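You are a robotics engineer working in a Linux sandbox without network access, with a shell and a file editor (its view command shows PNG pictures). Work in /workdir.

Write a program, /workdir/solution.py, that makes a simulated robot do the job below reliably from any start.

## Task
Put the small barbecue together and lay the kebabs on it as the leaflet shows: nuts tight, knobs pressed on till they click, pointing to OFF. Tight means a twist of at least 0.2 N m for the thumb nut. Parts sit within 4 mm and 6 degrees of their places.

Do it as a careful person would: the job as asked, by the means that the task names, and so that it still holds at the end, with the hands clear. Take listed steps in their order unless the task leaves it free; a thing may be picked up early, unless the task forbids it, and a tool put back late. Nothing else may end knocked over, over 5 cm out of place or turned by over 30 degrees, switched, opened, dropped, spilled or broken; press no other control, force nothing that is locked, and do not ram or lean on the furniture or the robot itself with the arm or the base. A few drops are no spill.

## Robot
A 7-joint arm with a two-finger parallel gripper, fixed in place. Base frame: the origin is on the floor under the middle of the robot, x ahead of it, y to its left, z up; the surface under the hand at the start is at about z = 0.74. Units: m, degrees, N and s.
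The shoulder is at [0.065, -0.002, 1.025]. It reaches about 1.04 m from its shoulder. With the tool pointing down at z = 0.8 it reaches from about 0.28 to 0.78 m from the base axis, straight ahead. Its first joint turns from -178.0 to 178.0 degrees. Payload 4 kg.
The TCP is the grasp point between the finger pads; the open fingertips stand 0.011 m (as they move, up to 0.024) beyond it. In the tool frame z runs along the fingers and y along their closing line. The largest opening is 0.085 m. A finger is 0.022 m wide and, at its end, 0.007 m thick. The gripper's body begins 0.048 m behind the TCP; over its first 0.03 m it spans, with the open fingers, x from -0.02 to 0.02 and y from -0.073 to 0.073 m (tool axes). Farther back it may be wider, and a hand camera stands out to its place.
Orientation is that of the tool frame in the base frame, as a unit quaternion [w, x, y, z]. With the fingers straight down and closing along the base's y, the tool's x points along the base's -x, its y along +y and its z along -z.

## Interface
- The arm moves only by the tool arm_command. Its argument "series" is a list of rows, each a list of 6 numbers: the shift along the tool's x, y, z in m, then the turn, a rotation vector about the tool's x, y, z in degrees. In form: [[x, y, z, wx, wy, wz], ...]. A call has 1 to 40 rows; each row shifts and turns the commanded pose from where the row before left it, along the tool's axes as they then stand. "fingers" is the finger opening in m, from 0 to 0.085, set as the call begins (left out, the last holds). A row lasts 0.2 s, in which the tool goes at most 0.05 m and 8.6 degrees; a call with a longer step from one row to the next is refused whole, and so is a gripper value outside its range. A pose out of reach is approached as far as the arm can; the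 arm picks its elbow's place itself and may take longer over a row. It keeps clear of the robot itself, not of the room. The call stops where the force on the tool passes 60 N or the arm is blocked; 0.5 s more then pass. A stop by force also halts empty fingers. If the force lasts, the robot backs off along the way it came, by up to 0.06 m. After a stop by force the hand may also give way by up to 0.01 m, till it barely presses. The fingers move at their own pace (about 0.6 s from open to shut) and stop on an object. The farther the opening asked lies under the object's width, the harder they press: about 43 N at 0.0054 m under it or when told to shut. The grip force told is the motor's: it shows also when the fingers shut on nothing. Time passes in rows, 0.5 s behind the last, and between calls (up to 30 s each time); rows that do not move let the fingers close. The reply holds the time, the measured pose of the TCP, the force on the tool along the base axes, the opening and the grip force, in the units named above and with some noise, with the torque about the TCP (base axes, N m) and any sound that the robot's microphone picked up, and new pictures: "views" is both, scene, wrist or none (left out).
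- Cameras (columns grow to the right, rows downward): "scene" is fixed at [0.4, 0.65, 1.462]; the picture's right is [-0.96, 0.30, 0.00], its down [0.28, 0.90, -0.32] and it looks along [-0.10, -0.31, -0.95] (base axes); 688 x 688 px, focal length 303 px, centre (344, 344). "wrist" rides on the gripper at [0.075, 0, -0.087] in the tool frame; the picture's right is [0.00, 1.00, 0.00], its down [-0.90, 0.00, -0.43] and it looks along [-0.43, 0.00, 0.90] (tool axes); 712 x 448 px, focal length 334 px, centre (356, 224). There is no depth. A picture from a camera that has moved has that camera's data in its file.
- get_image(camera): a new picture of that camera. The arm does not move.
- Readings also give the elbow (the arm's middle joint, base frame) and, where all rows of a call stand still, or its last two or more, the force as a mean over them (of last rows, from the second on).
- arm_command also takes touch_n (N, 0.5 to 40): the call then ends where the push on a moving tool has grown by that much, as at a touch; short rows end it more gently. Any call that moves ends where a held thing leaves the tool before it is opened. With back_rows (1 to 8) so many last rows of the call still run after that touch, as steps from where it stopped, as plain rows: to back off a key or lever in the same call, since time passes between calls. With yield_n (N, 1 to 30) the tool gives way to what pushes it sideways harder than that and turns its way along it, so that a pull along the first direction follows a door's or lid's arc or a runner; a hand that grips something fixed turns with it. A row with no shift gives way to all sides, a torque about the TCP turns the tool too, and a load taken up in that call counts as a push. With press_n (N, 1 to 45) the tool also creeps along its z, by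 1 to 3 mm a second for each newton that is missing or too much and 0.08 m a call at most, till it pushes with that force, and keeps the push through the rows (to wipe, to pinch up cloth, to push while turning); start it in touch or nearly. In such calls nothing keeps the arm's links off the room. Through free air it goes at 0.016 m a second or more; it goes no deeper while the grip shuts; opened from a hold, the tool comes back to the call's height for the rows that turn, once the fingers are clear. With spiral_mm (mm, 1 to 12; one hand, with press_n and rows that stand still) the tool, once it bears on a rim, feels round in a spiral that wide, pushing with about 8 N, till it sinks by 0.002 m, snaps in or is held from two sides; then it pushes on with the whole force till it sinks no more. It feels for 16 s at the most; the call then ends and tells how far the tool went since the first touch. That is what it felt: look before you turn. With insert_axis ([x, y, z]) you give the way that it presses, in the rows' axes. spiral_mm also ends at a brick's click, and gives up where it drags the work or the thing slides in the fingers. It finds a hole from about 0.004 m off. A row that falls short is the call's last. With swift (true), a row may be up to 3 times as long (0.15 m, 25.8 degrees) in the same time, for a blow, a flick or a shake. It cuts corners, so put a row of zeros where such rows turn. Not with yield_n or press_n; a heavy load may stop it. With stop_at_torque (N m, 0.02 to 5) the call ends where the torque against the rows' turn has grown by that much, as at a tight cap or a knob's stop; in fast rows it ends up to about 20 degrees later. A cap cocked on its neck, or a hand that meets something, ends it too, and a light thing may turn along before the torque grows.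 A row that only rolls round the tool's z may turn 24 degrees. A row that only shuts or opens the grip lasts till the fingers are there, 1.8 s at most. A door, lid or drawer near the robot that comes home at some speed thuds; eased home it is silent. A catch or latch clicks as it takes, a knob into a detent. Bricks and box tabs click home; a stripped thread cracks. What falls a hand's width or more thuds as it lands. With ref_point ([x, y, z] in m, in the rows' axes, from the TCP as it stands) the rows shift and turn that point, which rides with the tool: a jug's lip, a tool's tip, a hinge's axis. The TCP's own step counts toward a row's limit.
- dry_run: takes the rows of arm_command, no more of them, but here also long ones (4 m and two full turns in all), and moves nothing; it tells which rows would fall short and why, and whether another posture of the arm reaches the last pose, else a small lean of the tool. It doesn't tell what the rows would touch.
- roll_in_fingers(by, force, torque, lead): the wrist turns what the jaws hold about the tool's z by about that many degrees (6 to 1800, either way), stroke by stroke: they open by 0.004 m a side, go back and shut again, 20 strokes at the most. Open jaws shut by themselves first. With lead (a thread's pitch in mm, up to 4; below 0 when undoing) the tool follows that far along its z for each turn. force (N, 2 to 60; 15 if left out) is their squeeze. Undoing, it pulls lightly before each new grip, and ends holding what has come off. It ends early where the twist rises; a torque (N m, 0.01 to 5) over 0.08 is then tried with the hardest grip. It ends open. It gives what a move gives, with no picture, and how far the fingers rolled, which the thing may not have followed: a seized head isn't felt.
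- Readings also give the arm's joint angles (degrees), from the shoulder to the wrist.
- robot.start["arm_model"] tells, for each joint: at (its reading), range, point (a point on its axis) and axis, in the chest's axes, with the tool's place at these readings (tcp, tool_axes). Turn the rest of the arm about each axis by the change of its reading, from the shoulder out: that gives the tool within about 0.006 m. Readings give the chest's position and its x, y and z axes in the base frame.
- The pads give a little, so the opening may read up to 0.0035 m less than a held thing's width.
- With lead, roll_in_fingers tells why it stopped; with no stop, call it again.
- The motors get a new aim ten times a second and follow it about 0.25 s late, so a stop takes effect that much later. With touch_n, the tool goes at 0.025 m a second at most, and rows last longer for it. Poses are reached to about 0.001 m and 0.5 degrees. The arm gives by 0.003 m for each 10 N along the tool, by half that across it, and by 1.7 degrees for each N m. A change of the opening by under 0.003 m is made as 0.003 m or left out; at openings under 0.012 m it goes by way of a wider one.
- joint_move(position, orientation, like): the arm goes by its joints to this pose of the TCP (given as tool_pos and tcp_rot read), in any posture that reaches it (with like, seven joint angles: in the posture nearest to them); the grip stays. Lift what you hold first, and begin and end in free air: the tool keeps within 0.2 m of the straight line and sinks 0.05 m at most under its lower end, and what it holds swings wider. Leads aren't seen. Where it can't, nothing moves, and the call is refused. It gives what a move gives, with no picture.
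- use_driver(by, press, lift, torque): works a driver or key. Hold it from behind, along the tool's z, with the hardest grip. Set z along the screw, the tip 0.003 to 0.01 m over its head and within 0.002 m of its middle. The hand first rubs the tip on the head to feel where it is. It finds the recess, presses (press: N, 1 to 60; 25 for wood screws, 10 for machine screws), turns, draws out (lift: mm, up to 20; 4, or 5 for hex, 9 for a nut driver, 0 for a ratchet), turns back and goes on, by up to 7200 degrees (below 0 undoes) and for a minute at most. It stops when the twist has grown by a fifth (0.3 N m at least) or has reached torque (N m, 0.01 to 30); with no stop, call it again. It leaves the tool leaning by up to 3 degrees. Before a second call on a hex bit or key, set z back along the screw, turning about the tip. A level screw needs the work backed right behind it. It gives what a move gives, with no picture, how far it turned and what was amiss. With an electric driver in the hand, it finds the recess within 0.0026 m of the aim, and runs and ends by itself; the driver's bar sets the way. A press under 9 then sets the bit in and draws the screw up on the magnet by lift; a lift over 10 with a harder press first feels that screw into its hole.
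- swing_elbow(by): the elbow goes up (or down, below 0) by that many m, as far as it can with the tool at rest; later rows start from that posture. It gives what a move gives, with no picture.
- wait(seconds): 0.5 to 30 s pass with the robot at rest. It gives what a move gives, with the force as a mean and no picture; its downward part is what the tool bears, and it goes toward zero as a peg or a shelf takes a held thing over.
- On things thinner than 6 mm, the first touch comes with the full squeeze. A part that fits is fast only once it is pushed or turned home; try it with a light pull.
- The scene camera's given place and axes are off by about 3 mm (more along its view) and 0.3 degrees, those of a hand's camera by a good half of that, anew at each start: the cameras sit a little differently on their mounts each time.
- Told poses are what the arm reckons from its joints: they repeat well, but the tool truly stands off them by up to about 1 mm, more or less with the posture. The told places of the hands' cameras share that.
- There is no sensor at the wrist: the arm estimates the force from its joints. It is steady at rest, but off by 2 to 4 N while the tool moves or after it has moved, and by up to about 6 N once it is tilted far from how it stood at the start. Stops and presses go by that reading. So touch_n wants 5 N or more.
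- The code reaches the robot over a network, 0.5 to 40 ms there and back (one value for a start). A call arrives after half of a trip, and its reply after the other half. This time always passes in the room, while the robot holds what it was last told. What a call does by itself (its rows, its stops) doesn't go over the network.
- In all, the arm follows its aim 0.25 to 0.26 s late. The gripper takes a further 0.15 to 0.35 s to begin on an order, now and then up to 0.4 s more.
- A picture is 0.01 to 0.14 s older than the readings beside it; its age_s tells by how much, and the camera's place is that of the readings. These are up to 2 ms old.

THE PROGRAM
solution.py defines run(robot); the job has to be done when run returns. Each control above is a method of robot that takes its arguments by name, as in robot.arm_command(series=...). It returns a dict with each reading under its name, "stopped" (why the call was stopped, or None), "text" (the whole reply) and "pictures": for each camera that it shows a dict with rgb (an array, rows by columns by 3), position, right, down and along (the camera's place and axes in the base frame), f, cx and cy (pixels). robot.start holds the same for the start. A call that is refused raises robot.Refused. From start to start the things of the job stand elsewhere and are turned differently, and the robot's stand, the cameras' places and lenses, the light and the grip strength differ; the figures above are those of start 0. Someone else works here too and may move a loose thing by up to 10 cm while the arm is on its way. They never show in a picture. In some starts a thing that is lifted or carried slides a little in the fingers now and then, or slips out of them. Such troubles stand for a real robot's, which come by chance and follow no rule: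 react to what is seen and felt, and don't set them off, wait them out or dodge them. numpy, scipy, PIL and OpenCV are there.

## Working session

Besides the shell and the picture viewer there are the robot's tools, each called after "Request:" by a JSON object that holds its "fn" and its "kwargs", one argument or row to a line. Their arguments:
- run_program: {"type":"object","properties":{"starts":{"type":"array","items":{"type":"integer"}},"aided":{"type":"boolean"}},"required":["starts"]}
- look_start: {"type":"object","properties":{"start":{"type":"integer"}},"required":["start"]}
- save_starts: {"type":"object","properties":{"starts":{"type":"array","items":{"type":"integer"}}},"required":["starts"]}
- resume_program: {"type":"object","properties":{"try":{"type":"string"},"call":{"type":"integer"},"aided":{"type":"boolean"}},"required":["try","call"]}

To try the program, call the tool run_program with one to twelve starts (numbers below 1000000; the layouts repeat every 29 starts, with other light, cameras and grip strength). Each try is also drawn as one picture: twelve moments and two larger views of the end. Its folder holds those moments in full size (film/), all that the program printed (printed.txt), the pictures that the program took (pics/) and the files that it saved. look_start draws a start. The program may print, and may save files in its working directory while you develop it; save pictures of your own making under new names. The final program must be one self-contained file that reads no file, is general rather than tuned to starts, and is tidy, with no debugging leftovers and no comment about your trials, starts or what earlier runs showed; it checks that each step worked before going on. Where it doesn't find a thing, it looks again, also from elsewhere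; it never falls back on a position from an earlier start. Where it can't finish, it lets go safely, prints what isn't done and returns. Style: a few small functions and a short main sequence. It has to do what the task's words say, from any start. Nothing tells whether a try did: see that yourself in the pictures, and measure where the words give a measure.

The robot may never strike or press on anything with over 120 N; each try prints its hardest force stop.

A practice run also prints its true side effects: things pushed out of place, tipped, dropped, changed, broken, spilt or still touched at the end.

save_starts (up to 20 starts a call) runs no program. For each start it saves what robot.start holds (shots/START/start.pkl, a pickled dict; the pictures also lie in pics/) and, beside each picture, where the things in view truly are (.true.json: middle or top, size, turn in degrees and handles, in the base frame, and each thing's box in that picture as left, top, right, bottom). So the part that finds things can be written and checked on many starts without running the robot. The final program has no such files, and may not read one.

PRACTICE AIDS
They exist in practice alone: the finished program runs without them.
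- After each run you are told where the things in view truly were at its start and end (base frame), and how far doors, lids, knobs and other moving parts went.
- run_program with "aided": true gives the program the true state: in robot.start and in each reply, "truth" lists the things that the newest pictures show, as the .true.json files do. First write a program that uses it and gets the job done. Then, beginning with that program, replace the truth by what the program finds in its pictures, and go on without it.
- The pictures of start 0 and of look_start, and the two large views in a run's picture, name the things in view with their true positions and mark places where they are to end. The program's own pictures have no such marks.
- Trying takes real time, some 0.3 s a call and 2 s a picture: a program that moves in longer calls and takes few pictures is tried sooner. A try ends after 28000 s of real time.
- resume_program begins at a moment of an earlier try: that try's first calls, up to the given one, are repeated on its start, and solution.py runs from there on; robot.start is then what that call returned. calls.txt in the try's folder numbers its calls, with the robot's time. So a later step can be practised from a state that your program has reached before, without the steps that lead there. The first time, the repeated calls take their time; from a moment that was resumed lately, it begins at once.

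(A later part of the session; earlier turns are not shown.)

View /workdir/v/a.png

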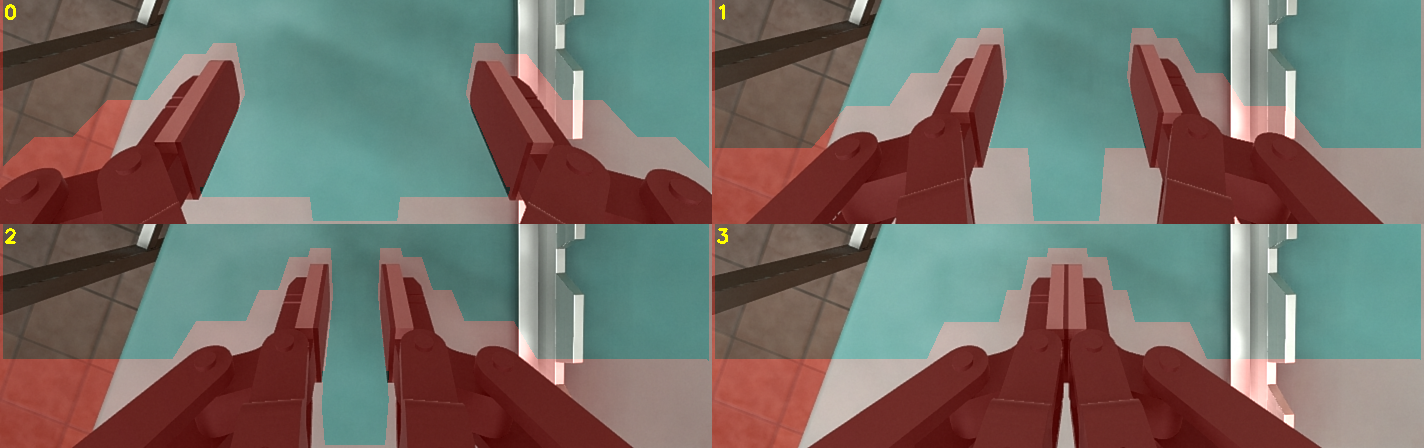

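```bash
cd /workdir && ls -la && cat src/a_geom.py src/b_shapes.py
```

```text
total 128
drwxr-xr-x  9 agent agent  4096 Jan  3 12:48 .
drwxr-xr-x 22 root  root   4096 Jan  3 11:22 ..
-rw-r--r--  1 agent agent  9518 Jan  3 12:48 B.pkl
drwxr-xr-x  2 agent agent  4096 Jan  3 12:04 __pycache__
-rw-r--r--  1 agent agent  5289 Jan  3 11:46 ba.py
-rw-r--r--  1 agent agent 24504 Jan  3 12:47 core.py
-rw-r--r--  1 agent agent   826 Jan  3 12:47 dev.py
-rw-r--r--  1 agent agent   957 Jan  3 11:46 m1.py
-rw-r--r--  1 agent agent  1036 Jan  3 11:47 m2.py
-rw-r--r--  1 agent agent  2758 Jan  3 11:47 m3.py
-rw-r--r--  1 agent agent  2721 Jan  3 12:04 mech.py
drwxr-xr-x  2 agent agent  4096 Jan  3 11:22 pics
-rw-r--r--  1 agent agent   581 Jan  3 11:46 q0.pkl
-rw-r--r--  1 agent agent   787 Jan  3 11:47 q1.pkl
drwxr-xr-x 12 agent agent  4096 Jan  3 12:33 runs
drwxr-xr-x 31 agent agent  4096 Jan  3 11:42 shots
-rw-r--r--  1 agent agent   906 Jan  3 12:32 solution.py
drwxr-xr-x  2 agent agent  4096 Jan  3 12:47 src
drwxr-xr-x  3 agent agent  4096 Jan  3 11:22 start0
-rw-r--r--  1 agent agent  1331 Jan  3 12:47 t1.py
-rw-r--r--  1 agent agent  1890 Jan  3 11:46 tl.py
drwxr-xr-x  2 agent agent  4096 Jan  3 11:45 v
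-rw-r--r--  1 agent agent  2192 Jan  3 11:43 xlib.py
"""Assembles the small barbecue and lays the kebabs on it, in the leaflet's order.

Poses are 4 x 4 matrices. The barbecue's frame has x toward its back and y to its left; a
part's frame lies in the middle of its underside, with x along the part.
"""
from dataclasses import dataclass, field
from functools import cached_property
from itertools import product

import cv2
import numpy as np
from scipy.optimize import least_squares
from scipy.spatial.transform import Rotation

TABLE_Z = 0.74
UP = np.array([0.0, 0.0, 1.0])
SIDES = (-1, 1)


class Setback(Exception):
    """A step did not work out."""


# ---------------------------------------------------------------- geometry

def frame(x=0.0, y=0.0, z=0.0, rx=0.0, ry=0.0, rz=0.0):
    """The pose with this position and rotation vector (degrees)."""
    return frames(np.array([[x, y, z, rx, ry, rz]], float))[0]


def frames(rows):
    poses = np.tile(np.eye(4), (len(rows), 1, 1))
    poses[:, :3, :3] = Rotation.from_rotvec(rows[:, 3:], degrees=True).as_matrix()
    poses[:, :3, 3] = rows[:, :3]
    return poses


def numbers(pose):
    """The position and rotation vector (degrees) of a pose."""
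    return np.r_[pose[:3, 3], Rotation.from_matrix(pose[:3, :3]).as_rotvec(degrees=True)]


def inverse(pose):
    return np.linalg.inv(pose)


def carry(pose, points):
    """Points given in a pose's frame (or in each of many), in the frame around it."""
    turned = np.asarray(points, float) @ np.swapaxes(pose[..., :3, :3], -1, -2)
    return turned + (pose[:3, 3] if pose.ndim == 2 else pose[:, None, :3, 3])


def shifted(pose, by):
    return frame(*by) @ pose


def heading(pose):
    return np.degrees(np.arctan2(pose[1, 0], pose[0, 0]))


def slant(pose):
    """The angle between a pose's z axis and the vertical."""
    return np.degrees(np.arccos(min(1.0, abs(pose[2, 2]))))


def wrap(angle, period=360):
    return (angle + period / 2) % period - period / 2


def apart(a, b):
    return np.linalg.norm(a[:3, 3] - b[:3, 3])


def ramp(value, low, high):
    return np.clip((value - low) / (high - low), 0, 1)


def grid(xs, ys, zs):
    return np.array(list(product(*map(np.atleast_1d, (xs, ys, zs)))), float)


# ---------------------------------------------------------------- what the things look like

COLOURS = TABLE, STEEL, DARK, BRASS, RED, ORANGE, GREEN = range(7)


@dataclass(eq=False)
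class Shape:
    """A thing's edges and coloured spots (to see it) and its boxes (to keep clear of it)."""
    name: str
    period: float = 360                 # the turn about z after which it looks the same
    edge_rows: list = field(default_factory=list)
    spot_rows: list = field(default_factory=list)
    boxes: list = field(default_factory=list)

    def line(self, a, b, count=4, radius=0.0, facing=UP):
        """A straight edge; with a radius, both outlines of a rod along it."""
        a, b = np.array(a, float), np.array(b, float)
        along = (b - a) / np.linalg.norm(b - a)
        for share, side in product((np.arange(count) + 0.5) / count, {radius, -radius}):
            self.edge_rows.append([*(a + share * (b - a)), *along, *facing, side])

    def outline(self, xs, ys, z, counts=(4, 4)):
        for x, y in zip(xs, ys):
            self.line((xs[0], y, z), (xs[1], y, z), counts[0])
            self.line((x, ys[0], z), (x, ys[1], z), counts[1])

    def circle(self, x, y, z, radius, count=12, side=0):
        """A level circle; with side 1 or -1 only the half toward or away from the eye shows."""
        for angle in np.arange(count) * 2 * np.pi / count:
            out = np.array([np.cos(angle), np.sin(angle), 0])
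            self.edge_rows.append([*((x, y, z) + radius * out), -out[1], out[0], 0,
                                   *(side * out if side else UP), 0])

    def paint(self, points, colour, weight):
        """Spots that have a colour or, with a negative weight, must not have it."""
        self.spot_rows += [[*point, colour, weight / len(points)] for point in points]

    def box(self, xs, ys, zs):
        self.boxes.append(np.sort([xs, ys, zs], axis=1).T)

    @cached_property
    def edges(self):
        return np.array(self.edge_rows)

    @cached_property
    def spots(self):
        return np.array(self.spot_rows)

    @cached_property
    def hull(self):
        """Points over the surface of the boxes."""
        return np.vstack([box_points(box) for box in self.boxes])


def box_points(box, step=0.012):
    points = grid(*(np.linspace(a, b, 2 + int((b - a) / step)) for a, b in box.T))
    return points[(np.isclose(points, box[0]) | np.isclose(points, box[1])).any(axis=1)]


def ring(radius, z, count=8):
    angles = np.arange(count) * 2 * np.pi / count
    return np.c_[radius * np.cos(angles), radius * np.sin(angles), np.full(count, z)]


def span(half, count=None):
    return np.linspace(-half, half, count or 2)


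RIM, STUD_TOP, STEM_TOP = 0.085, 0.103, 0.054
STUDS = [(x * 0.093, y * 0.138) for x, y in ((1, 1), (1, -1), (-1, 1), (-1, -1))]
BAYS = (0.062, -0.062)
STEM_X = -0.138


def barbecue_shape():
    shape = Shape("barbecue")
    shape.outline(span(0.1047), span(0.16), RIM, (14, 22))
    shape.outline(span(0.0816), span(0.1487), RIM, (12, 20))
    shape.outline((-0.1748, -0.1047), span(0.1198), 0.0398, (6, 16))
    for x, y in STUDS:
        shape.line((x, y, RIM + 0.005), (x, y, STUD_TOP - 0.002), 2, radius=0.003)
    for y in BAYS:
        shape.line((STEM_X, y, 0.042), (STEM_X, y, STEM_TOP - 0.002), 2, radius=0.003)
        for end, side in product(SIDES, SIDES):
            ends = (end * 0.063, end * 0.0816)
            shape.outline(ends, (y + side * 0.0289, y + side * 0.0331), 0.0604, (2, 1))
            shape.outline(ends, (y + side * 0.0133, y + side * 0.0259), 0.0505, (2, 1))
    shape.paint(np.vstack([grid(span(0.093), span(0.12, 7), RIM),
                           grid(span(0.07, 4), span(0.154), RIM)]), DARK, 2)
    shape.paint(grid((-0.165, -0.15), span(0.105, 6), 0.04), STEEL, 1)
    shape.paint(grid((-0.165, -0.15), span(0.105, 6), 0.04), DARK, -0.5)
    shape.paint(np.vstack([grid(0.125, span(0.15, 5), RIM), grid(span(0.1, 4), span(0.18), RIM),
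                           grid(-0.19, span(0.11, 4), 0.04)]), DARK, -1)
    shape.paint(np.vstack([grid(-0.19, span(0.11, 4), 0.04), grid(-0.16, span(0.14), 0.04)]), TABLE, 1)
    for side in SIDES:
        shape.box((side * 0.0815, side * 0.105), span(0.16), (0, RIM))
        shape.box(span(0.105), (side * 0.149, side * 0.16), (0, RIM))
        for y in BAYS:
            shape.box((side * 0.063, side * 0.082), (y - 0.033, y + 0.033), (0, 0.026))
            for wing in SIDES:
                shape.box((side * 0.063, side * 0.082), (y + wing * 0.011, y + wing * 0.033), (0, 0.05))
    shape.box(span(0.105), span(0.16), (0, 0.018))
    shape.box((-0.175, -0.105), span(0.12), (0, 0.04))
    shape.box(span(0.09), span(0.178), (0, 0.004))
    shape.box((0.105, 0.131), span(0.007), (0.02, 0.045))
    for x, y in STUDS:
        shape.box(x + span(0.003), y + span(0.003), (RIM + 0.001, STUD_TOP))
    for y in BAYS:
        shape.box(STEM_X + span(0.003), y + span(0.003), (0.041, STEM_TOP))
    return shape


def leaflet_shape():
    """The frame lies in the middle of the front's lower edge; the front leans back."""
    shape, top = Shape("leaflet"), np.array([0.14, 0, 0.265])
    shape.line((0, -0.21, 0), (0, 0.21, 0), 20)
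    for y in span(0.21):
        shape.line((0, y, 0), (0, y, 0) + top / 2, 8)
    front = np.vstack([grid(0, span(0.2, 7), 0) + share * top for share in (0.04, 0.2, 0.36)])
    shape.paint(front, STEEL, 1)
    shape.paint(np.vstack([grid(-0.012, span(0.2, 7), 0), grid(-0.005, span(0.225), 0)]), TABLE, 1)
    for share in np.arange(0, 1, 0.1):
        shape.box((share * top[0], 0.195), span(0.212), (0, (share + 0.1) * top[2]))
    return shape


def burner_shape():
    shape = Shape("burner tube", 180)
    for end in SIDES:
        shape.outline((end * 0.0646, end * 0.079), span(0.0097), 0.02, (3, 5))
    shape.line((-0.06, 0, 0.01), (0.06, 0, 0.01), 12, radius=0.009)
    shape.paint(grid(span(0.073, 9), span(0.004), 0.017), BRASS, 2)
    shape.paint(np.vstack([grid(span(0.06, 5), span(0.016), 0.01), grid(span(0.09), 0, 0.01)]), BRASS, -1)
    shape.box(span(0.0795), span(0.01), (0, 0.02))
    return shape


def cover_shape():
    shape = Shape("flame cover", 180)
    shape.line((-0.08, 0, 0.028), (0.08, 0, 0.028), 10)
    for side in SIDES:
        shape.line((-0.08, side * 0.025, 0.015), (0.08, side * 0.025, 0.015), 14)
        for x in span(0.0797):
            shape.line((x, side * 0.025, 0.015), (x, 0, 0.028), 5)
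    shape.paint(grid(span(0.072, 7), span(0.017), 0.019), STEEL, 2)
    shape.paint(np.vstack([grid(span(0.07, 5), span(0.033), 0.015),
                           grid(span(0.089), span(0.012), 0.02)]), STEEL, -1.5)
    shape.box(span(0.08), span(0.025), (0, 0.02))
    shape.box(span(0.08), span(0.012), (0.02, 0.028))
    return shape


def rail_shape():
    shape = Shape("skewer rail", 180)
    shape.outline(span(0.152), span(0.011), 0.004, (22, 4))
    for side in SIDES:
        shape.circle(side * 0.138, 0, 0.004, 0.0038, 8)
        for x in (0.014, 0.036, 0.064, 0.086, 0.098):
            shape.line((side * x, -0.002, 0.03), (side * x, 0.002, 0.03), 1)
        for x in (0.02, 0.03, 0.07, 0.08):
            shape.line((side * x, -0.002, 0.019), (side * x, 0.002, 0.019), 1)
        for x in (-0.05, 0, 0.05):
            shape.line((x - 0.014, side * 0.002, 0.03), (x + 0.014, side * 0.002, 0.03), 3)
    ends = grid((-0.147, -0.125, -0.11, 0.11, 0.125, 0.147), span(0.005), 0.004)
    shape.paint(np.vstack([ends, grid(span(0.08, 5), span(0.006), 0.004)]), STEEL, 2)
    shape.paint(np.vstack([grid(span(0.14, 7), span(0.019), 0.004),
                           grid(span(0.162), span(0.004), 0.004)]), STEEL, -1.5)
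    shape.box(span(0.152), span(0.011), (0, 0.004))
    shape.box(span(0.098), span(0.002), (0.004, 0.03))
    return shape


def nut_shape():
    shape = Shape("thumb nut", 1)
    shape.circle(0, 0, 0.016, 0.003, 16)
    shape.circle(0, 0, 0.0155, 0.0127, 24, side=-1)
    shape.circle(0, 0, 0.016, 0.012, 24, side=1)
    shape.paint(ring(0.008, 0.016), BRASS, 2)
    shape.paint(ring(0.021, 0.012, 12), BRASS, -1)
    shape.box(span(0.012), span(0.012), (0, 0.016))
    return shape


def knob_shape():
    """The white mark points along -x."""
    shape = Shape("gas knob")
    shape.circle(0, 0, 0.0205, 0.0157, 24, side=-1)
    shape.circle(0, 0, 0.0005, 0.0158, 24, side=1)
    shape.outline((-0.015, -0.004), span(0.0015), 0.021, (6, 2))
    shape.paint(np.delete(ring(0.01, 0.021), 4, axis=0), RED, 2)
    shape.paint(grid((-0.012, -0.009, -0.006), 0, 0.021), RED, -0.5)
    shape.paint(ring(0.026, 0.01, 12), RED, -1)
    shape.box(span(0.015), span(0.015), (0, 0.021))
    return shape


def kebab_shape(name, meat):
    """The handle lies toward -x."""
    shape, cubes = Shape(name), np.arange(4) * 0.034 - 0.017
    shape.line((-0.142, 0, 0.012), (-0.08, 0, 0.012), 8, radius=0.0092)
    shape.line((-0.072, 0, 0.013), (-0.034, 0, 0.013), 5, radius=0.0038)
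    shape.line((0.11, 0, 0.013), (0.142, 0, 0.013), 4, radius=0.0038)
    shape.line((-0.0305, -0.008, 0.015), (-0.0305, 0.008, 0.015), 5)
    shape.line((-0.076, -0.006, 0.013), (-0.076, 0.006, 0.013), 4)
    shape.line((-0.1455, -0.006, 0.019), (-0.1455, 0.006, 0.019), 4)
    for x in cubes:
        shape.line((x - 0.007, 0, 0.013), (x + 0.007, 0, 0.013), 3, radius=0.0132)
        for edge in (x + 0.015, x + 0.019):
            shape.line((edge, -0.008, 0.022), (edge, 0.008, 0.022), 2)
    shape.paint(grid(np.r_[cubes - 0.005, cubes + 0.005], span(0.005), 0.024), meat, 2)
    shape.paint(grid(cubes + 0.017, span(0.005), 0.023), GREEN, 0.5)
    shape.paint(grid((-0.137, -0.12, -0.1, -0.084), span(0.003), 0.02), ORANGE, 1)
    shape.paint(grid((-0.062, -0.045, 0.12), 0, 0.013), meat, -0.5)
    shape.box((-0.146, -0.076), span(0.009), (0.003, 0.021))
    shape.box((-0.076, 0.146), span(0.004), (0.011, 0.013))
    shape.box((-0.03, 0.104), span(0.013), (0, 0.024))
    return shape


def tray_shape():
    shape = Shape("tray", 180)
    shape.box(span(0.16), span(0.1125), (0, 0.004))
    for side in SIDES:
        shape.box(span(0.16), (side * 0.108, side * 0.1125), (0, 0.012))
        shape.box((side * 0.155, side * 0.16), span(0.1125), (0, 0.012))
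    return shape


BARBECUE, LEAFLET, TRAY = barbecue_shape(), leaflet_shape(), tray_shape()
BURNER, COVER, RAIL, NUT, KNOB = burner_shape(), cover_shape(), rail_shape(), nut_shape(), knob_shape()
LAMB, CHICKEN = kebab_shape("lamb kebab", RED), kebab_shape("chicken kebab", ORANGE)


def fingertip(gap):
    """How far the fingertips stand beyond the TCP at an opening."""
    return np.sqrt(0.057 ** 2 - (gap / 2 - 0.0057) ** 2) - 0.0325


def finger_boxes(gap):
    tip, face, boxes = fingertip(gap), gap / 2, []
    for side in SIDES:
        for half, inner, outer, back, front in (
                (0.011, face, face + 0.007, tip - 0.0375, tip),
                (0.011, face + 0.005, face + 0.014, tip - 0.04, tip - 0.007),
                (0.0195, face + 0.001, face + 0.016, tip - 0.062, tip - 0.038),
                (0.012, face + 0.012, face + 0.033, tip - 0.062, tip - 0.042),
                (0.02, min(face, 0.008), 0.073, -0.095, tip - 0.062)):
            boxes.append(np.sort([span(half), (side * inner, side * outer), (back, front)], axis=1).T)
    return boxes
```

```bash
cd /workdir && cat src/c_vision.py dev.py t1.py tl.py
```

```text
# ---------------------------------------------------------------- seeing

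TABLE_TINT = np.array([0.63, 1.0, 0.95], np.float32)
BINS = 8


class View:
    """A picture with its camera's pose, and the colours and edges found in it."""

    def __init__(self, picture, camera=None, tool=None, gap=None):
        self.rgb = np.asarray(picture["rgb"], np.float32)[..., :3]
        self.focal, self.centre = picture["f"], np.array([picture["cx"], picture["cy"]]) - 0.5
        self.size = np.array(self.rgb.shape[1::-1])
        self.camera = camera_pose(picture) if camera is None else camera
        self.tool, self.gap = tool, gap

    def pixels(self, seen):
        """Where points given in the camera's frame lie in the picture."""
        return seen[..., :2] * (self.focal / np.maximum(seen[..., 2:], 1e-3)) + self.centre

    def look_up(self, seen):
        """The row and column of each point, and whether the picture shows that pixel."""
        spot = np.clip(self.pixels(seen) + 0.5, 0, self.size - 1).astype(int)
        return spot[..., 1], spot[..., 0], self.shown[spot[..., 1], spot[..., 0]]

    @cached_property
    def shown(self):
        """The pixels that the hand's own fingers leave free."""
        mask = np.zeros(self.rgb.shape[:2], np.uint8)
        mask[2:-2, 2:-2] = 1
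        if self.tool is not None:
            for box in finger_boxes(self.gap):
                corners = self.pixels(carry(inverse(self.camera) @ self.tool, grid(*box.T)))
                cv2.fillConvexPoly(mask, cv2.convexHull(corners.round().astype(np.int32)), 0)
        return cv2.erode(mask, np.ones((3, 3))).astype(bool)

    @cached_property
    def colours(self):
        """How much each pixel has of each of the COLOURS, with the table as the white balance."""
        rgb = cv2.GaussianBlur(self.rgb, (0, 0), 0.7) + 4
        r, g, b = rgb[::4, ::4].reshape(-1, 3).T
        teal = (g > 1.25 * r) & (b > 1.15 * r) & (g > 60)
        level = 130
        if teal.mean() > 0.03:
            tint = np.median(np.c_[r, g, b][teal], axis=0)
            level = tint[1]
            rgb *= np.clip(TABLE_TINT * level / tint, 0.92, 1.08)
        r, g, b = np.moveaxis(rgb, 2, 0)
        cool, warm, hue = (g - r) / g, (r - b) / r, (g - b) / np.maximum(r - b, 1)
        grey = ramp(cool, 0.24, 0.14) * ramp(warm, 0.33, 0.22) * ramp(b / g, 0.62, 0.72)
        strong, bright = ramp(warm, 0.22, 0.38), ramp(np.maximum(r, g) / level, 0.6, 0.8)
        return np.stack([ramp(cool, 0.14, 0.24) * ramp(b / g, 0.65, 0.8) * ramp(g / level, 0.3, 0.5),
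                         grey * bright,
                         grey * (1 - bright),
                         strong * ramp(hue, 0.45, 0.6) * ramp(cool, 0.3, 0.15),
                         strong * ramp(hue, 0.3, 0.18),
                         strong * ramp(hue, 0.2, 0.32) * ramp(hue, 0.8, 0.66),
                         ramp(cool, 0.1, 0.25) * ramp(b / g, 0.8, 0.62)])

    @cached_property
    def tones(self):
        return cv2.GaussianBlur(np.sqrt(self.rgb + 10), (0, 0), 0.8)

    @cached_property
    def edge_distance(self):
        """For each of the BINS directions, each pixel's distance to an edge that runs so."""
        slopes = np.stack([cv2.Sobel(self.tones, cv2.CV_32F, *order) for order in ((1, 0), (0, 1))])
        channel = (slopes ** 2).sum(axis=0).argmax(axis=2)
        dx, dy = np.take_along_axis(slopes, channel[None, ..., None], axis=3)[..., 0]
        edge = cv2.Canny(*((100 * d).astype(np.int16) for d in (dx, dy)), 60, 120, L2gradient=True) > 0
        way = np.arctan2(dx, -dy) * BINS / np.pi
        return np.stack([cv2.distanceTransform(np.uint8(~(edge & (abs(wrap(way - k, BINS)) < 1.1))),
                                               cv2.DIST_L2, 3) for k in range(BINS)])


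def camera_pose(picture):
    pose = frame(*picture["position"])
    axes = np.column_stack([picture[axis] for axis in ("right", "down", "along")])
    pose[:3, :3] = Rotation.from_matrix(axes).as_matrix()
    return pose


def unhidden(view, points, things):
    """Which of the points no box of the things (pairs of shape and pose) hides."""
    free = np.ones(len(points), bool)
    for shape, pose in things:
        start = carry(inverse(pose), points)
        way = carry(inverse(pose), view.camera[:3, 3]) - start + 1e-9
        for low, high in shape.boxes:
            a, b = (low + 0.001 - start) / way, (high - 0.001 - start) / way
            enter, leave = np.minimum(a, b).max(axis=1), np.maximum(a, b).min(axis=1)
            free &= (enter > leave) | (leave < 0)
    return free


def edges_seen(placed, edges):
    """Edge points and a point a little along each, in the camera's frame, and which face it."""
    turn = np.swapaxes(placed[..., :3, :3], -1, -2)
    points, along = carry(placed, edges[:, :3]), edges[:, 3:6] @ turn
    facing = ((edges[:, 6:9] @ turn) * points).sum(axis=-1) < 0
    across = np.cross(along, points)
    points = points + edges[:, 9:] * across / (np.linalg.norm(across, axis=-1, keepdims=True) + 1e-9)
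    return points, points + 0.001 * along, facing


def colour_score(view, spots, seen):
    """How well the spots, given in the camera's frame, have their colours (0 to 1)."""
    row, column, shown = view.look_up(seen)
    has, weight = view.colours[spots[:, 3].astype(int), row, column], spots[:, 4]
    agrees = np.where(shown, np.where(weight > 0, has, 1 - has), 0.5)
    return agrees @ abs(weight) / abs(weight).sum()


def edge_score(view, edges, placed, slack):
    """The share of the visible edge points that have an edge within the slack (m)."""
    points, ahead, facing = edges_seen(placed, edges)
    row, column, shown = view.look_up(points)
    step = view.pixels(ahead) - view.pixels(points)
    way = np.round(np.arctan2(step[..., 1], step[..., 0]) * BINS / np.pi).astype(int) % BINS
    reach = 1.5 + slack * view.focal / np.maximum(points[..., 2], 0.05)
    near = np.exp(-(view.edge_distance[way, row, column] / reach) ** 2)
    shown &= facing
    return (near * shown).sum(axis=-1) / np.maximum(shown.sum(axis=-1), 0.25 * len(edges))


def rate(view, shape, poses, slack=0.0003, hiders=()):
    """The colour and edge scores of a shape at each of the poses."""
    placed = inverse(view.camera) @ poses
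    spots = shape.spots[unhidden(view, carry(poses[0], shape.spots[:, :3]), hiders)]
    edges = shape.edges[unhidden(view, carry(poses[0], shape.edges[:, :3]), hiders)]
    if len(spots) < 4 or len(edges) < 8:
        return np.zeros((2, len(poses)))
    return np.array([colour_score(view, spots, carry(placed, spots[:, :3])),
                     edge_score(view, edges, placed, slack)])


def search(view, shape, pose, spread, hiders=(), count=300):
    """The best pose around a guess; spread tells how far to try each of its six numbers."""
    chance, spread = np.random.default_rng(0), np.array(spread, float)
    best, scale = np.zeros((1, 6)), 1.0
    size = np.linalg.norm(spread[:3]) + np.radians(spread[3:].max()) * abs(shape.edges[:, :3]).mean()
    for _ in range(5):
        trials = best[chance.integers(len(best), size=count)] + chance.normal(size=(count, 6)) * spread * scale
        trials = np.vstack([best, trials])
        scores = rate(view, shape, pose @ frames(trials), 0.35 * size * scale, hiders).sum(axis=0)
        best, scale = trials[np.argsort(-scores)[:8]], 0.45 * scale
    return pose @ frame(*best[0])


def edge_matches(view, shape, pose, reach, hiders=()):
    """Model edge points with the picture's edge found across each: point, normal and weight."""
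    points, ahead, facing = edges_seen(inverse(view.camera) @ pose, shape.edges)
    keep = facing & view.look_up(points)[2] & unhidden(view, carry(view.camera, points), hiders)
    if not keep.any():
        return shape.edges[:0], np.zeros((0, 2)), np.zeros((0, 2)), np.zeros(0)
    pixel = view.pixels(points[keep])
    normal = (view.pixels(ahead[keep]) - pixel)[:, ::-1] * (1, -1)
    normal /= np.linalg.norm(normal, axis=1, keepdims=True) + 1e-9
    steps = np.arange(-reach - 1, reach + 1.1, 0.5)
    line = (pixel[:, None] + normal[:, None] * steps[:, None]).astype(np.float32)
    profile = cv2.remap(view.tones, line[..., 0], line[..., 1], cv2.INTER_CUBIC)
    slope, steps = np.linalg.norm(profile[:, 2:] - profile[:, :-2], axis=2), steps[1:-1]
    before, at, after = slope[:, :-2], slope[:, 1:-1], slope[:, 2:]
    merit = ((at >= before) & (at > after)) * np.tanh(at / 0.6) / (1 + (steps[1:-1] / reach) ** 2)
    index = np.arange(len(merit)), merit.argmax(axis=1)
    bend = np.minimum(before[index] - 2 * at[index] + after[index], -1e-6)
    offset = steps[1:-1][index[1]] + np.clip(0.25 * (before[index] - after[index]) / bend, -0.5, 0.5)
    weight = ramp(at[index], 0.15, 0.5) * (merit[index] > 0)
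    return shape.edges[keep], pixel + normal * offset[:, None], normal, weight


def misfit(view, placed, matches):
    edges, found, normal, weight = matches
    return ((view.pixels(edges_seen(placed, edges)[0]) - found) * normal).sum(axis=1) * weight


def solve(residuals, spread, start, softness):
    """The numbers that make the residuals (pixels) small while they stay within their spread."""
    spread = np.array(spread, float)
    free = spread > 0

    def expand(values):
        full = np.zeros(len(spread))
        full[free] = values * spread[free]
        return full

    def cost(values):
        errors = residuals(expand(values))
        return np.r_[2 * softness * np.sign(errors) * np.sqrt(np.log1p((errors / softness) ** 2)), values]

    return expand(least_squares(cost, start[free] / spread[free], max_nfev=12, diff_step=None).x)


def refine(view, shape, pose, spread, hiders=(), reaches=(5, 3, 2)):
    """The pose near the given one at which the shape's edges lie on those of the picture."""
    change, placed = np.zeros(6), inverse(view.camera) @ pose
    for reach in reaches:
        matches = edge_matches(view, shape, pose @ frame(*change), reach, hiders)
        change = solve(lambda c: misfit(view, placed @ frame(*c), matches), spread, change, reach / 3)
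    return pose @ frame(*change)


def flat(shift, turn):
    """The spread of a thing that lies on a level surface."""
    return np.array([shift, shift, 0, 0, 0, turn])


def proposals(view, shape, places, headings, count):
    """The poses, from all places and headings, at which the shape's colours agree best."""
    seen = carry(inverse(view.camera), places).astype(np.float32)
    if not len(seen):
        return []
    scores = np.array([colour_score(view, shape.spots, seen[:, None] + np.float32(
        carry(frame(rz=turn), shape.spots[:, :3]) @ view.camera[:3, :3])) for turn in headings])
    best, found = scores.max(axis=0), []
    while len(found) < count and best.max() > 0.66:
        index = best.argmax()
        found.append(frame(*places[index], rz=headings[scores[:, index].argmax()]))
        offset = abs(carry(inverse(found[-1]), places))
        best[(offset[:, :2] < np.maximum(0.6 * abs(shape.hull[:, :2]).max(axis=0), 0.02)).all(axis=1)] = 0
    return found


import glob,time,types,sys
from tl import load,sheet,crop,pickle,json
def build(upto='z'): return ''.join(open(f).read() for f in sorted(glob.glob('/workdir/src/*.py')) if f.split('/')[-1][0]<=upto)
open('/workdir/core.py','w').write(build())
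from core import *
MOUNT0=frame(.07547,.00025,-.08815)@frame(ry=-25.5)@frame(rz=90)
def draw(view,items,k=1,spots=False):
    im=cv2.resize(view.rgb.astype(np.uint8),None,fx=k,fy=k,interpolation=cv2.INTER_CUBIC)
    for sh,pose,*lab in items:
        pl=inverse(view.camera)@pose; p,a,f=edges_seen(pl,sh.edges)
        for u in view.pixels(p[f&view.look_up(p)[2]]): cv2.circle(im,tuple((((u+.5)*k-.5)*16).astype(int)),12,(255,0,255),-1,shift=4)
        if lab: cv2.putText(im,str(lab[0]),tuple((view.pixels(pl[:3,3]).clip(-999,9999)*k).astype(int)+5),0,.4,(255,255,0))
    return im
from dev import *
out=[];B={}
for i in range(29):
    d,t=load(i); v=View(d['pictures']['scene']); t0=time.time()
    P=grid(np.arange(0,.9,.015),np.arange(-.8,.8,.015),TABLE_Z); r=np.hypot(P[:,0]-.06,P[:,1]); P=P[(r>.3)&(r<.8)]
    c=[]
    for p in proposals(v,BARBECUE,P,np.arange(-90,91,5),3):
        h=[(BARBECUE,p)]
        p=search(v,BARBECUE,p,flat(.008,3),h); p=refine(v,BARBECUE,p,flat(.01,3),[(BARBECUE,p)],(3,2)); c.append((rate(v,BARBECUE,p[None],hiders=[(BARBECUE,p)])[:,0],p))
    c.sort(key=lambda x:-x[0].sum()); b=c[0][1]
    P=carry(b,grid(np.arange(.11,.4,.01),np.arange(-.25,.25,.01),0))
    l=[search(v,LEAFLET,p,flat(.008,3)) for p in proposals(v,LEAFLET,P,heading(b)+np.arange(-40,41,4),1)]
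    B[i]=(b,l[0] if l else None)
    print(i,[x[0].round(2) for x in c],numbers(b)[[0,1,5]].round(3),[(rate(v,LEAFLET,p[None],.002)[:,0].round(2),numbers(inverse(b)@p)[[0,1,5]].round(3)) for p in l],'stud r',max(np.hypot(*(carry(b,[*s,0])[:2]-[.06,0])) for s in STUDS).round(3),round(time.time()-t0,1))
pickle.dump(B,open('B.pkl','wb'))
S=shots=pickle.load(open('runs/005_start0/shots.pkl','rb'))
for k,g in ((7,.085),(10,.05),(13,.02),(15,.0)):
    v=View(S[k],tool=camera_pose(S[k])@inverse(MOUNT0),gap=g); im=v.rgb.copy(); im[~v.shown]+=(70,0,0); out.append(im.clip(0,255).astype(np.uint8)[224:])
sheet(out,'a')
import pickle, json, numpy as np, cv2
def load(i):
    d=pickle.load(open(f'/workdir/shots/{i}/start.pkl','rb'))
    t=json.load(open(f'/workdir/shots/{i}/pics/000_scene.true.json'))['things']
    return d,t
def proj(p,P):
    d=np.asarray(P,float)-np.asarray(p['position'])
    z=d@np.asarray(p['along'])
    return np.stack([p['cx']+p['f']*(d@np.asarray(p['right']))/z,p['cy']+p['f']*(d@np.asarray(p['down']))/z],-1)
def ortho(p,x0,x1,y0,y1,z,res):
    xs=np.arange(x1,x0,-res); ys=np.arange(y1,y0,-res)
    X,Y=np.meshgrid(xs,ys,indexing='ij')
    uv=proj(p,np.stack([X,Y,np.full_like(X,z)],-1)).astype(np.float32)
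    return cv2.remap(p['rgb'],uv[...,0]-.5,uv[...,1]-.5,cv2.INTER_CUBIC)
def shots(run): return pickle.load(open(f'/workdir/runs/{run}/shots.pkl','rb'))
def sheet(ims,name,cols=2,scale=1,labels=None):
    out=[]
    for k,im in enumerate(ims):
        im=cv2.resize(np.ascontiguousarray(im[...,::-1]),None,fx=scale,fy=scale,interpolation=cv2.INTER_CUBIC if scale>=1 else cv2.INTER_AREA)
        cv2.putText(im,str(labels[k] if labels is not None else k),(4,18),0,.6,(0,255,255),2); out.append(im)
    while len(out)%cols: out.append(out[0]*0)
    cv2.imwrite(f'/workdir/v/{name}.png',np.vstack([np.hstack(out[k:k+cols]) for k in range(0,len(out),cols)]))
def ray(p,u,v):
    r=np.array(p['along'])+np.array(p['right'])*(u-p['cx'])/p['f']+np.array(p['down'])*(v-p['cy'])/p['f']
    return r/np.linalg.norm(r)
def tri(obs):
    A=np.zeros((3,3));b=np.zeros(3)
    for p,u,v in obs:
        r=ray(p,u,v);M=np.eye(3)-np.outer(r,r);A+=M;b+=M@np.array(p['position'])
    X=np.linalg.solve(A,b)
    return X,[np.round(proj(p,X)-(u,v),1).tolist() for p,u,v in obs]
def crop(p,u,v,w,h,k):
    im=p['rgb'] if isinstance(p,dict) else p
    M=np.array([[1/k,0,u-w/2-.5+.5/k],[0,1/k,v-h/2-.5+.5/k]])
    return cv2.warpAffine(im,M,(w*k,h*k),flags=cv2.INTER_CUBIC|cv2.WARP_INVERSE_MAP)
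```

```bash
cd /workdir && cat xlib.py mech.py solution.py; ls runs
```

```text
import numpy as np, pickle
from scipy.spatial.transform import Rotation as Rot
CAM=np.array([0.075,0,-0.087])
CAMR=np.array([[0,-0.902,-0.4316],[1,0,0],[0,-0.4316,0.902]])  # columns right, down, along in tool
class Arm:
    def __init__(s,robot):
        s.r=robot; s.last=robot.start; s.shots=[]
    @property
    def p(s): return np.array(s.last['tool_pos'],float)
    @property
    def R(s):
        q=s.last['tcp_rot']; return Rot.from_quat([q[1],q[2],q[3],q[0]]).as_matrix()
    def rows(s,p,R,step=0.045,turn=8.0):
        p0,R0=s.p,s.R
        rv=Rot.from_matrix(R0.T@R).as_rotvec()
        n=int(max(1,np.ceil(np.linalg.norm(p-p0)/step),np.ceil(np.degrees(np.linalg.norm(rv))/turn)))
        out=[]
        for i in range(n):
            Ri=R0@Rot.from_rotvec(rv*i/n).as_matrix()
            out.append([*map(float,Ri.T@(p-p0)/n),*map(float,np.degrees(rv)/n)])
        return out
    def go(s,p,R=None,step=0.045,turn=8.0,**kw):
        R=s.R if R is None else R
        rows=s.rows(np.array(p,float),R,step,turn)
        while rows:
            s.last=s.r.arm_command(series=rows[:40],**kw); rows=rows[40:]
            if s.last['stopped']: print('STOP',s.last['stopped']); break
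        return s.last
    def shot(s,cam='wrist'):
        r=s.r.get_image(camera=cam); p=r['pictures'][cam]
        p=dict(p); p['tool_pos']=s.p; p['tool_R']=s.R; p['truth']=r.get('truth')
        s.shots.append(p); return p
    def save(s): pickle.dump(s.shots,open('shots.pkl','wb'))
    def look(s,target,az,el,dist):
        """camera looks at target, along azimuth az, el degrees below level"""
        a,e=np.radians([az,el])
        along=np.array([np.cos(a)*np.cos(e),np.sin(a)*np.cos(e),-np.sin(e)])
        right=np.array([np.sin(a),-np.cos(a),0]); down=np.cross(along,right)
        Rc=np.stack([right,down,along],1)
        return Rc,np.array(target)-dist*along
def down(az,lean=0):
    """tool down, camera on the side opposite to az; lean tips the fingers towards az"""
    return (Rot.from_euler('z',az,degrees=True)*Rot.from_euler('y',180-lean,degrees=True)).as_matrix()
def aim(target,az,lean,dist):
    R=down(az,lean); cam=np.array(target)-dist*(R@CAMR[:,2])
    return cam-R@CAM,R
from xlib import *
class Arm2(Arm):
    def __init__(s,robot):
        super().__init__(robot); s.cp,s.cR=s.p,s.R
    def raw(s,rows,**kw):
        s.last=s.r.arm_command(series=rows,**kw); return s.last
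    def sync(s,k=1):
        s.cp=s.cp+k*(s.p-s.cp); s.cR=s.cR@Rot.from_rotvec(k*Rot.from_matrix(s.cR.T@s.R).as_rotvec()).as_matrix()
    def go(s,p,R=None,step=0.04,turn=7.0,fine=0,**kw):
        R=s.cR if R is None else R; p=np.array(p,float)
        rv=Rot.from_matrix(s.cR.T@R).as_rotvec()
        n=int(max(1,np.ceil(np.linalg.norm(p-s.cp)/step),np.ceil(np.degrees(np.linalg.norm(rv))/turn)))
        rows=[[*map(float,(s.cR@Rot.from_rotvec(rv*i/n).as_matrix()).T@(p-s.cp)/n),*map(float,np.degrees(rv)/n)] for i in range(n)]
        if not kw.get('touch_n'): rows+=[[0]*6]
        while rows:
            s.raw(rows[:40],**kw); rows=rows[40:]
            if s.last['stopped']: print('STOP',s.last['stopped']); s.sync(); return s.last
        s.cp,s.cR=p,R; s.sync(.5)
        if fine and np.linalg.norm(s.p-p)>.0005: s.go(p,R,fine=fine-1)
        return s.last
    def grip(s,g): return s.raw([[0]*6]*4,fingers=g)
    def say(s,t): print(t,s.last['time'],s.last['tool_pos'],s.last['force'],s.last['finger_gap'],s.last['grip_force'],[l for l in s.last['text'].split('\n') if l.split(':')[0] not in ('time','tool_pos','tcp_rot','force','mean force','ft_torque','finger_gap','grip_force','joint angles','elbow','chest position','chest axes') and not l.startswith('joints allow')])
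    def snap(s,tag):
        p=s.shot(); p['tag']=tag; p['gap']=s.last['finger_gap']; return p
    def over(s,p,az,z=.93):
        s.go([*s.p[:2],z]); R=s.R; a0=np.degrees(np.arctan2(-R[1,0],-R[0,0])); j=s.last['joint angles'][6]
        rad=lambda p:np.degrees(np.arctan2(p[1],p[0]-.06)); w=lambda a:(a+180)%360-180
        t0=j+w(a0-rad(s.p)+180-j); t1=w(az-rad(p)+180); p0=s.p
        n=int(abs(t1-t0)/120)+1
        for i in range(1,n+1):
            q=p0+(np.array([*p[:2],z])-p0)*i/n; s.go(q,down(rad(q)-180+t0+(t1-t0)*i/n))
UP=np.array([0,0,1.]); YAW=-33.03
def B(x,y,z): return Rot.from_euler('z',YAW,degrees=True).apply([x,y,z])+[.4045,.413,.74]
def pick(a,name,xy,az,h,op):
    a.over(xy,az); a.grip(op); p=np.array([*xy,.74+h])
    a.go(p+.06*UP,fine=1); a.snap(name+' above'); a.go(p+.015*UP,fine=1); a.go(p,step=.005); a.snap(name+' around'); a.grip(0); a.say(name+' gripped'); a.snap(name+' gripped')
    a.go(p+.04*UP,step=.01); a.snap(name+' lifted')
def place(a,name,p,az,op,hover=.045):
    a.over(p,az); a.go(p+hover*UP,fine=2); a.snap(name+' hover'); a.go(p-.003*UP,step=.004,touch_n=7); a.say(name+f' down {(a.p-p).round(4)}'); a.snap(name+' down')
    a.grip(op); a.go(a.p+.07*UP,step=.02); a.snap(name+' done')
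import sys,time; sys.path.insert(0,'/workdir')
from mech import *
def run(robot):
    a=Arm2(robot); t0=time.time()
    K=[t for t in robot.start['truth'] if 'kebab' in t['name']]
    K.sort(key=lambda t:t['centre'][0]*np.cos(np.radians(t['yaw']))+t['centre'][1]*np.sin(np.radians(t['yaw'])))
    for k,g in zip(K,(.0150,.0138,.012,0)):
        y=k['yaw']; d=np.array([-np.sin(np.radians(y)),np.cos(np.radians(y))])
        p=np.array([*(np.array(k['centre'][:2])-.092*d),.772])
        a.over(p,y-90,.85 if k is not K[0] else 1.); a.grip(.035); a.go(p+.02*UP); a.go(p,step=.005); a.grip(g); a.say(f'{k["name"]} ask {g}')
        a.go(p+.03*UP,step=.01); a.say('up'); 
        if g>.013: print([(t['centre'],t['tilt']) for t in a.snap('k')['truth'] if 'kebab' in t['name']])
        a.go(p+.0005*UP,step=.005); a.grip(.035)
    a.go(p+.08*UP)
    print('real',time.time()-t0,'sim',a.last['time'],t0%10000)
003_start0
004_start0
005_start0
006_start0
007_start0
008_start0
009_start0
009_start3
009_start5
009_start9
```

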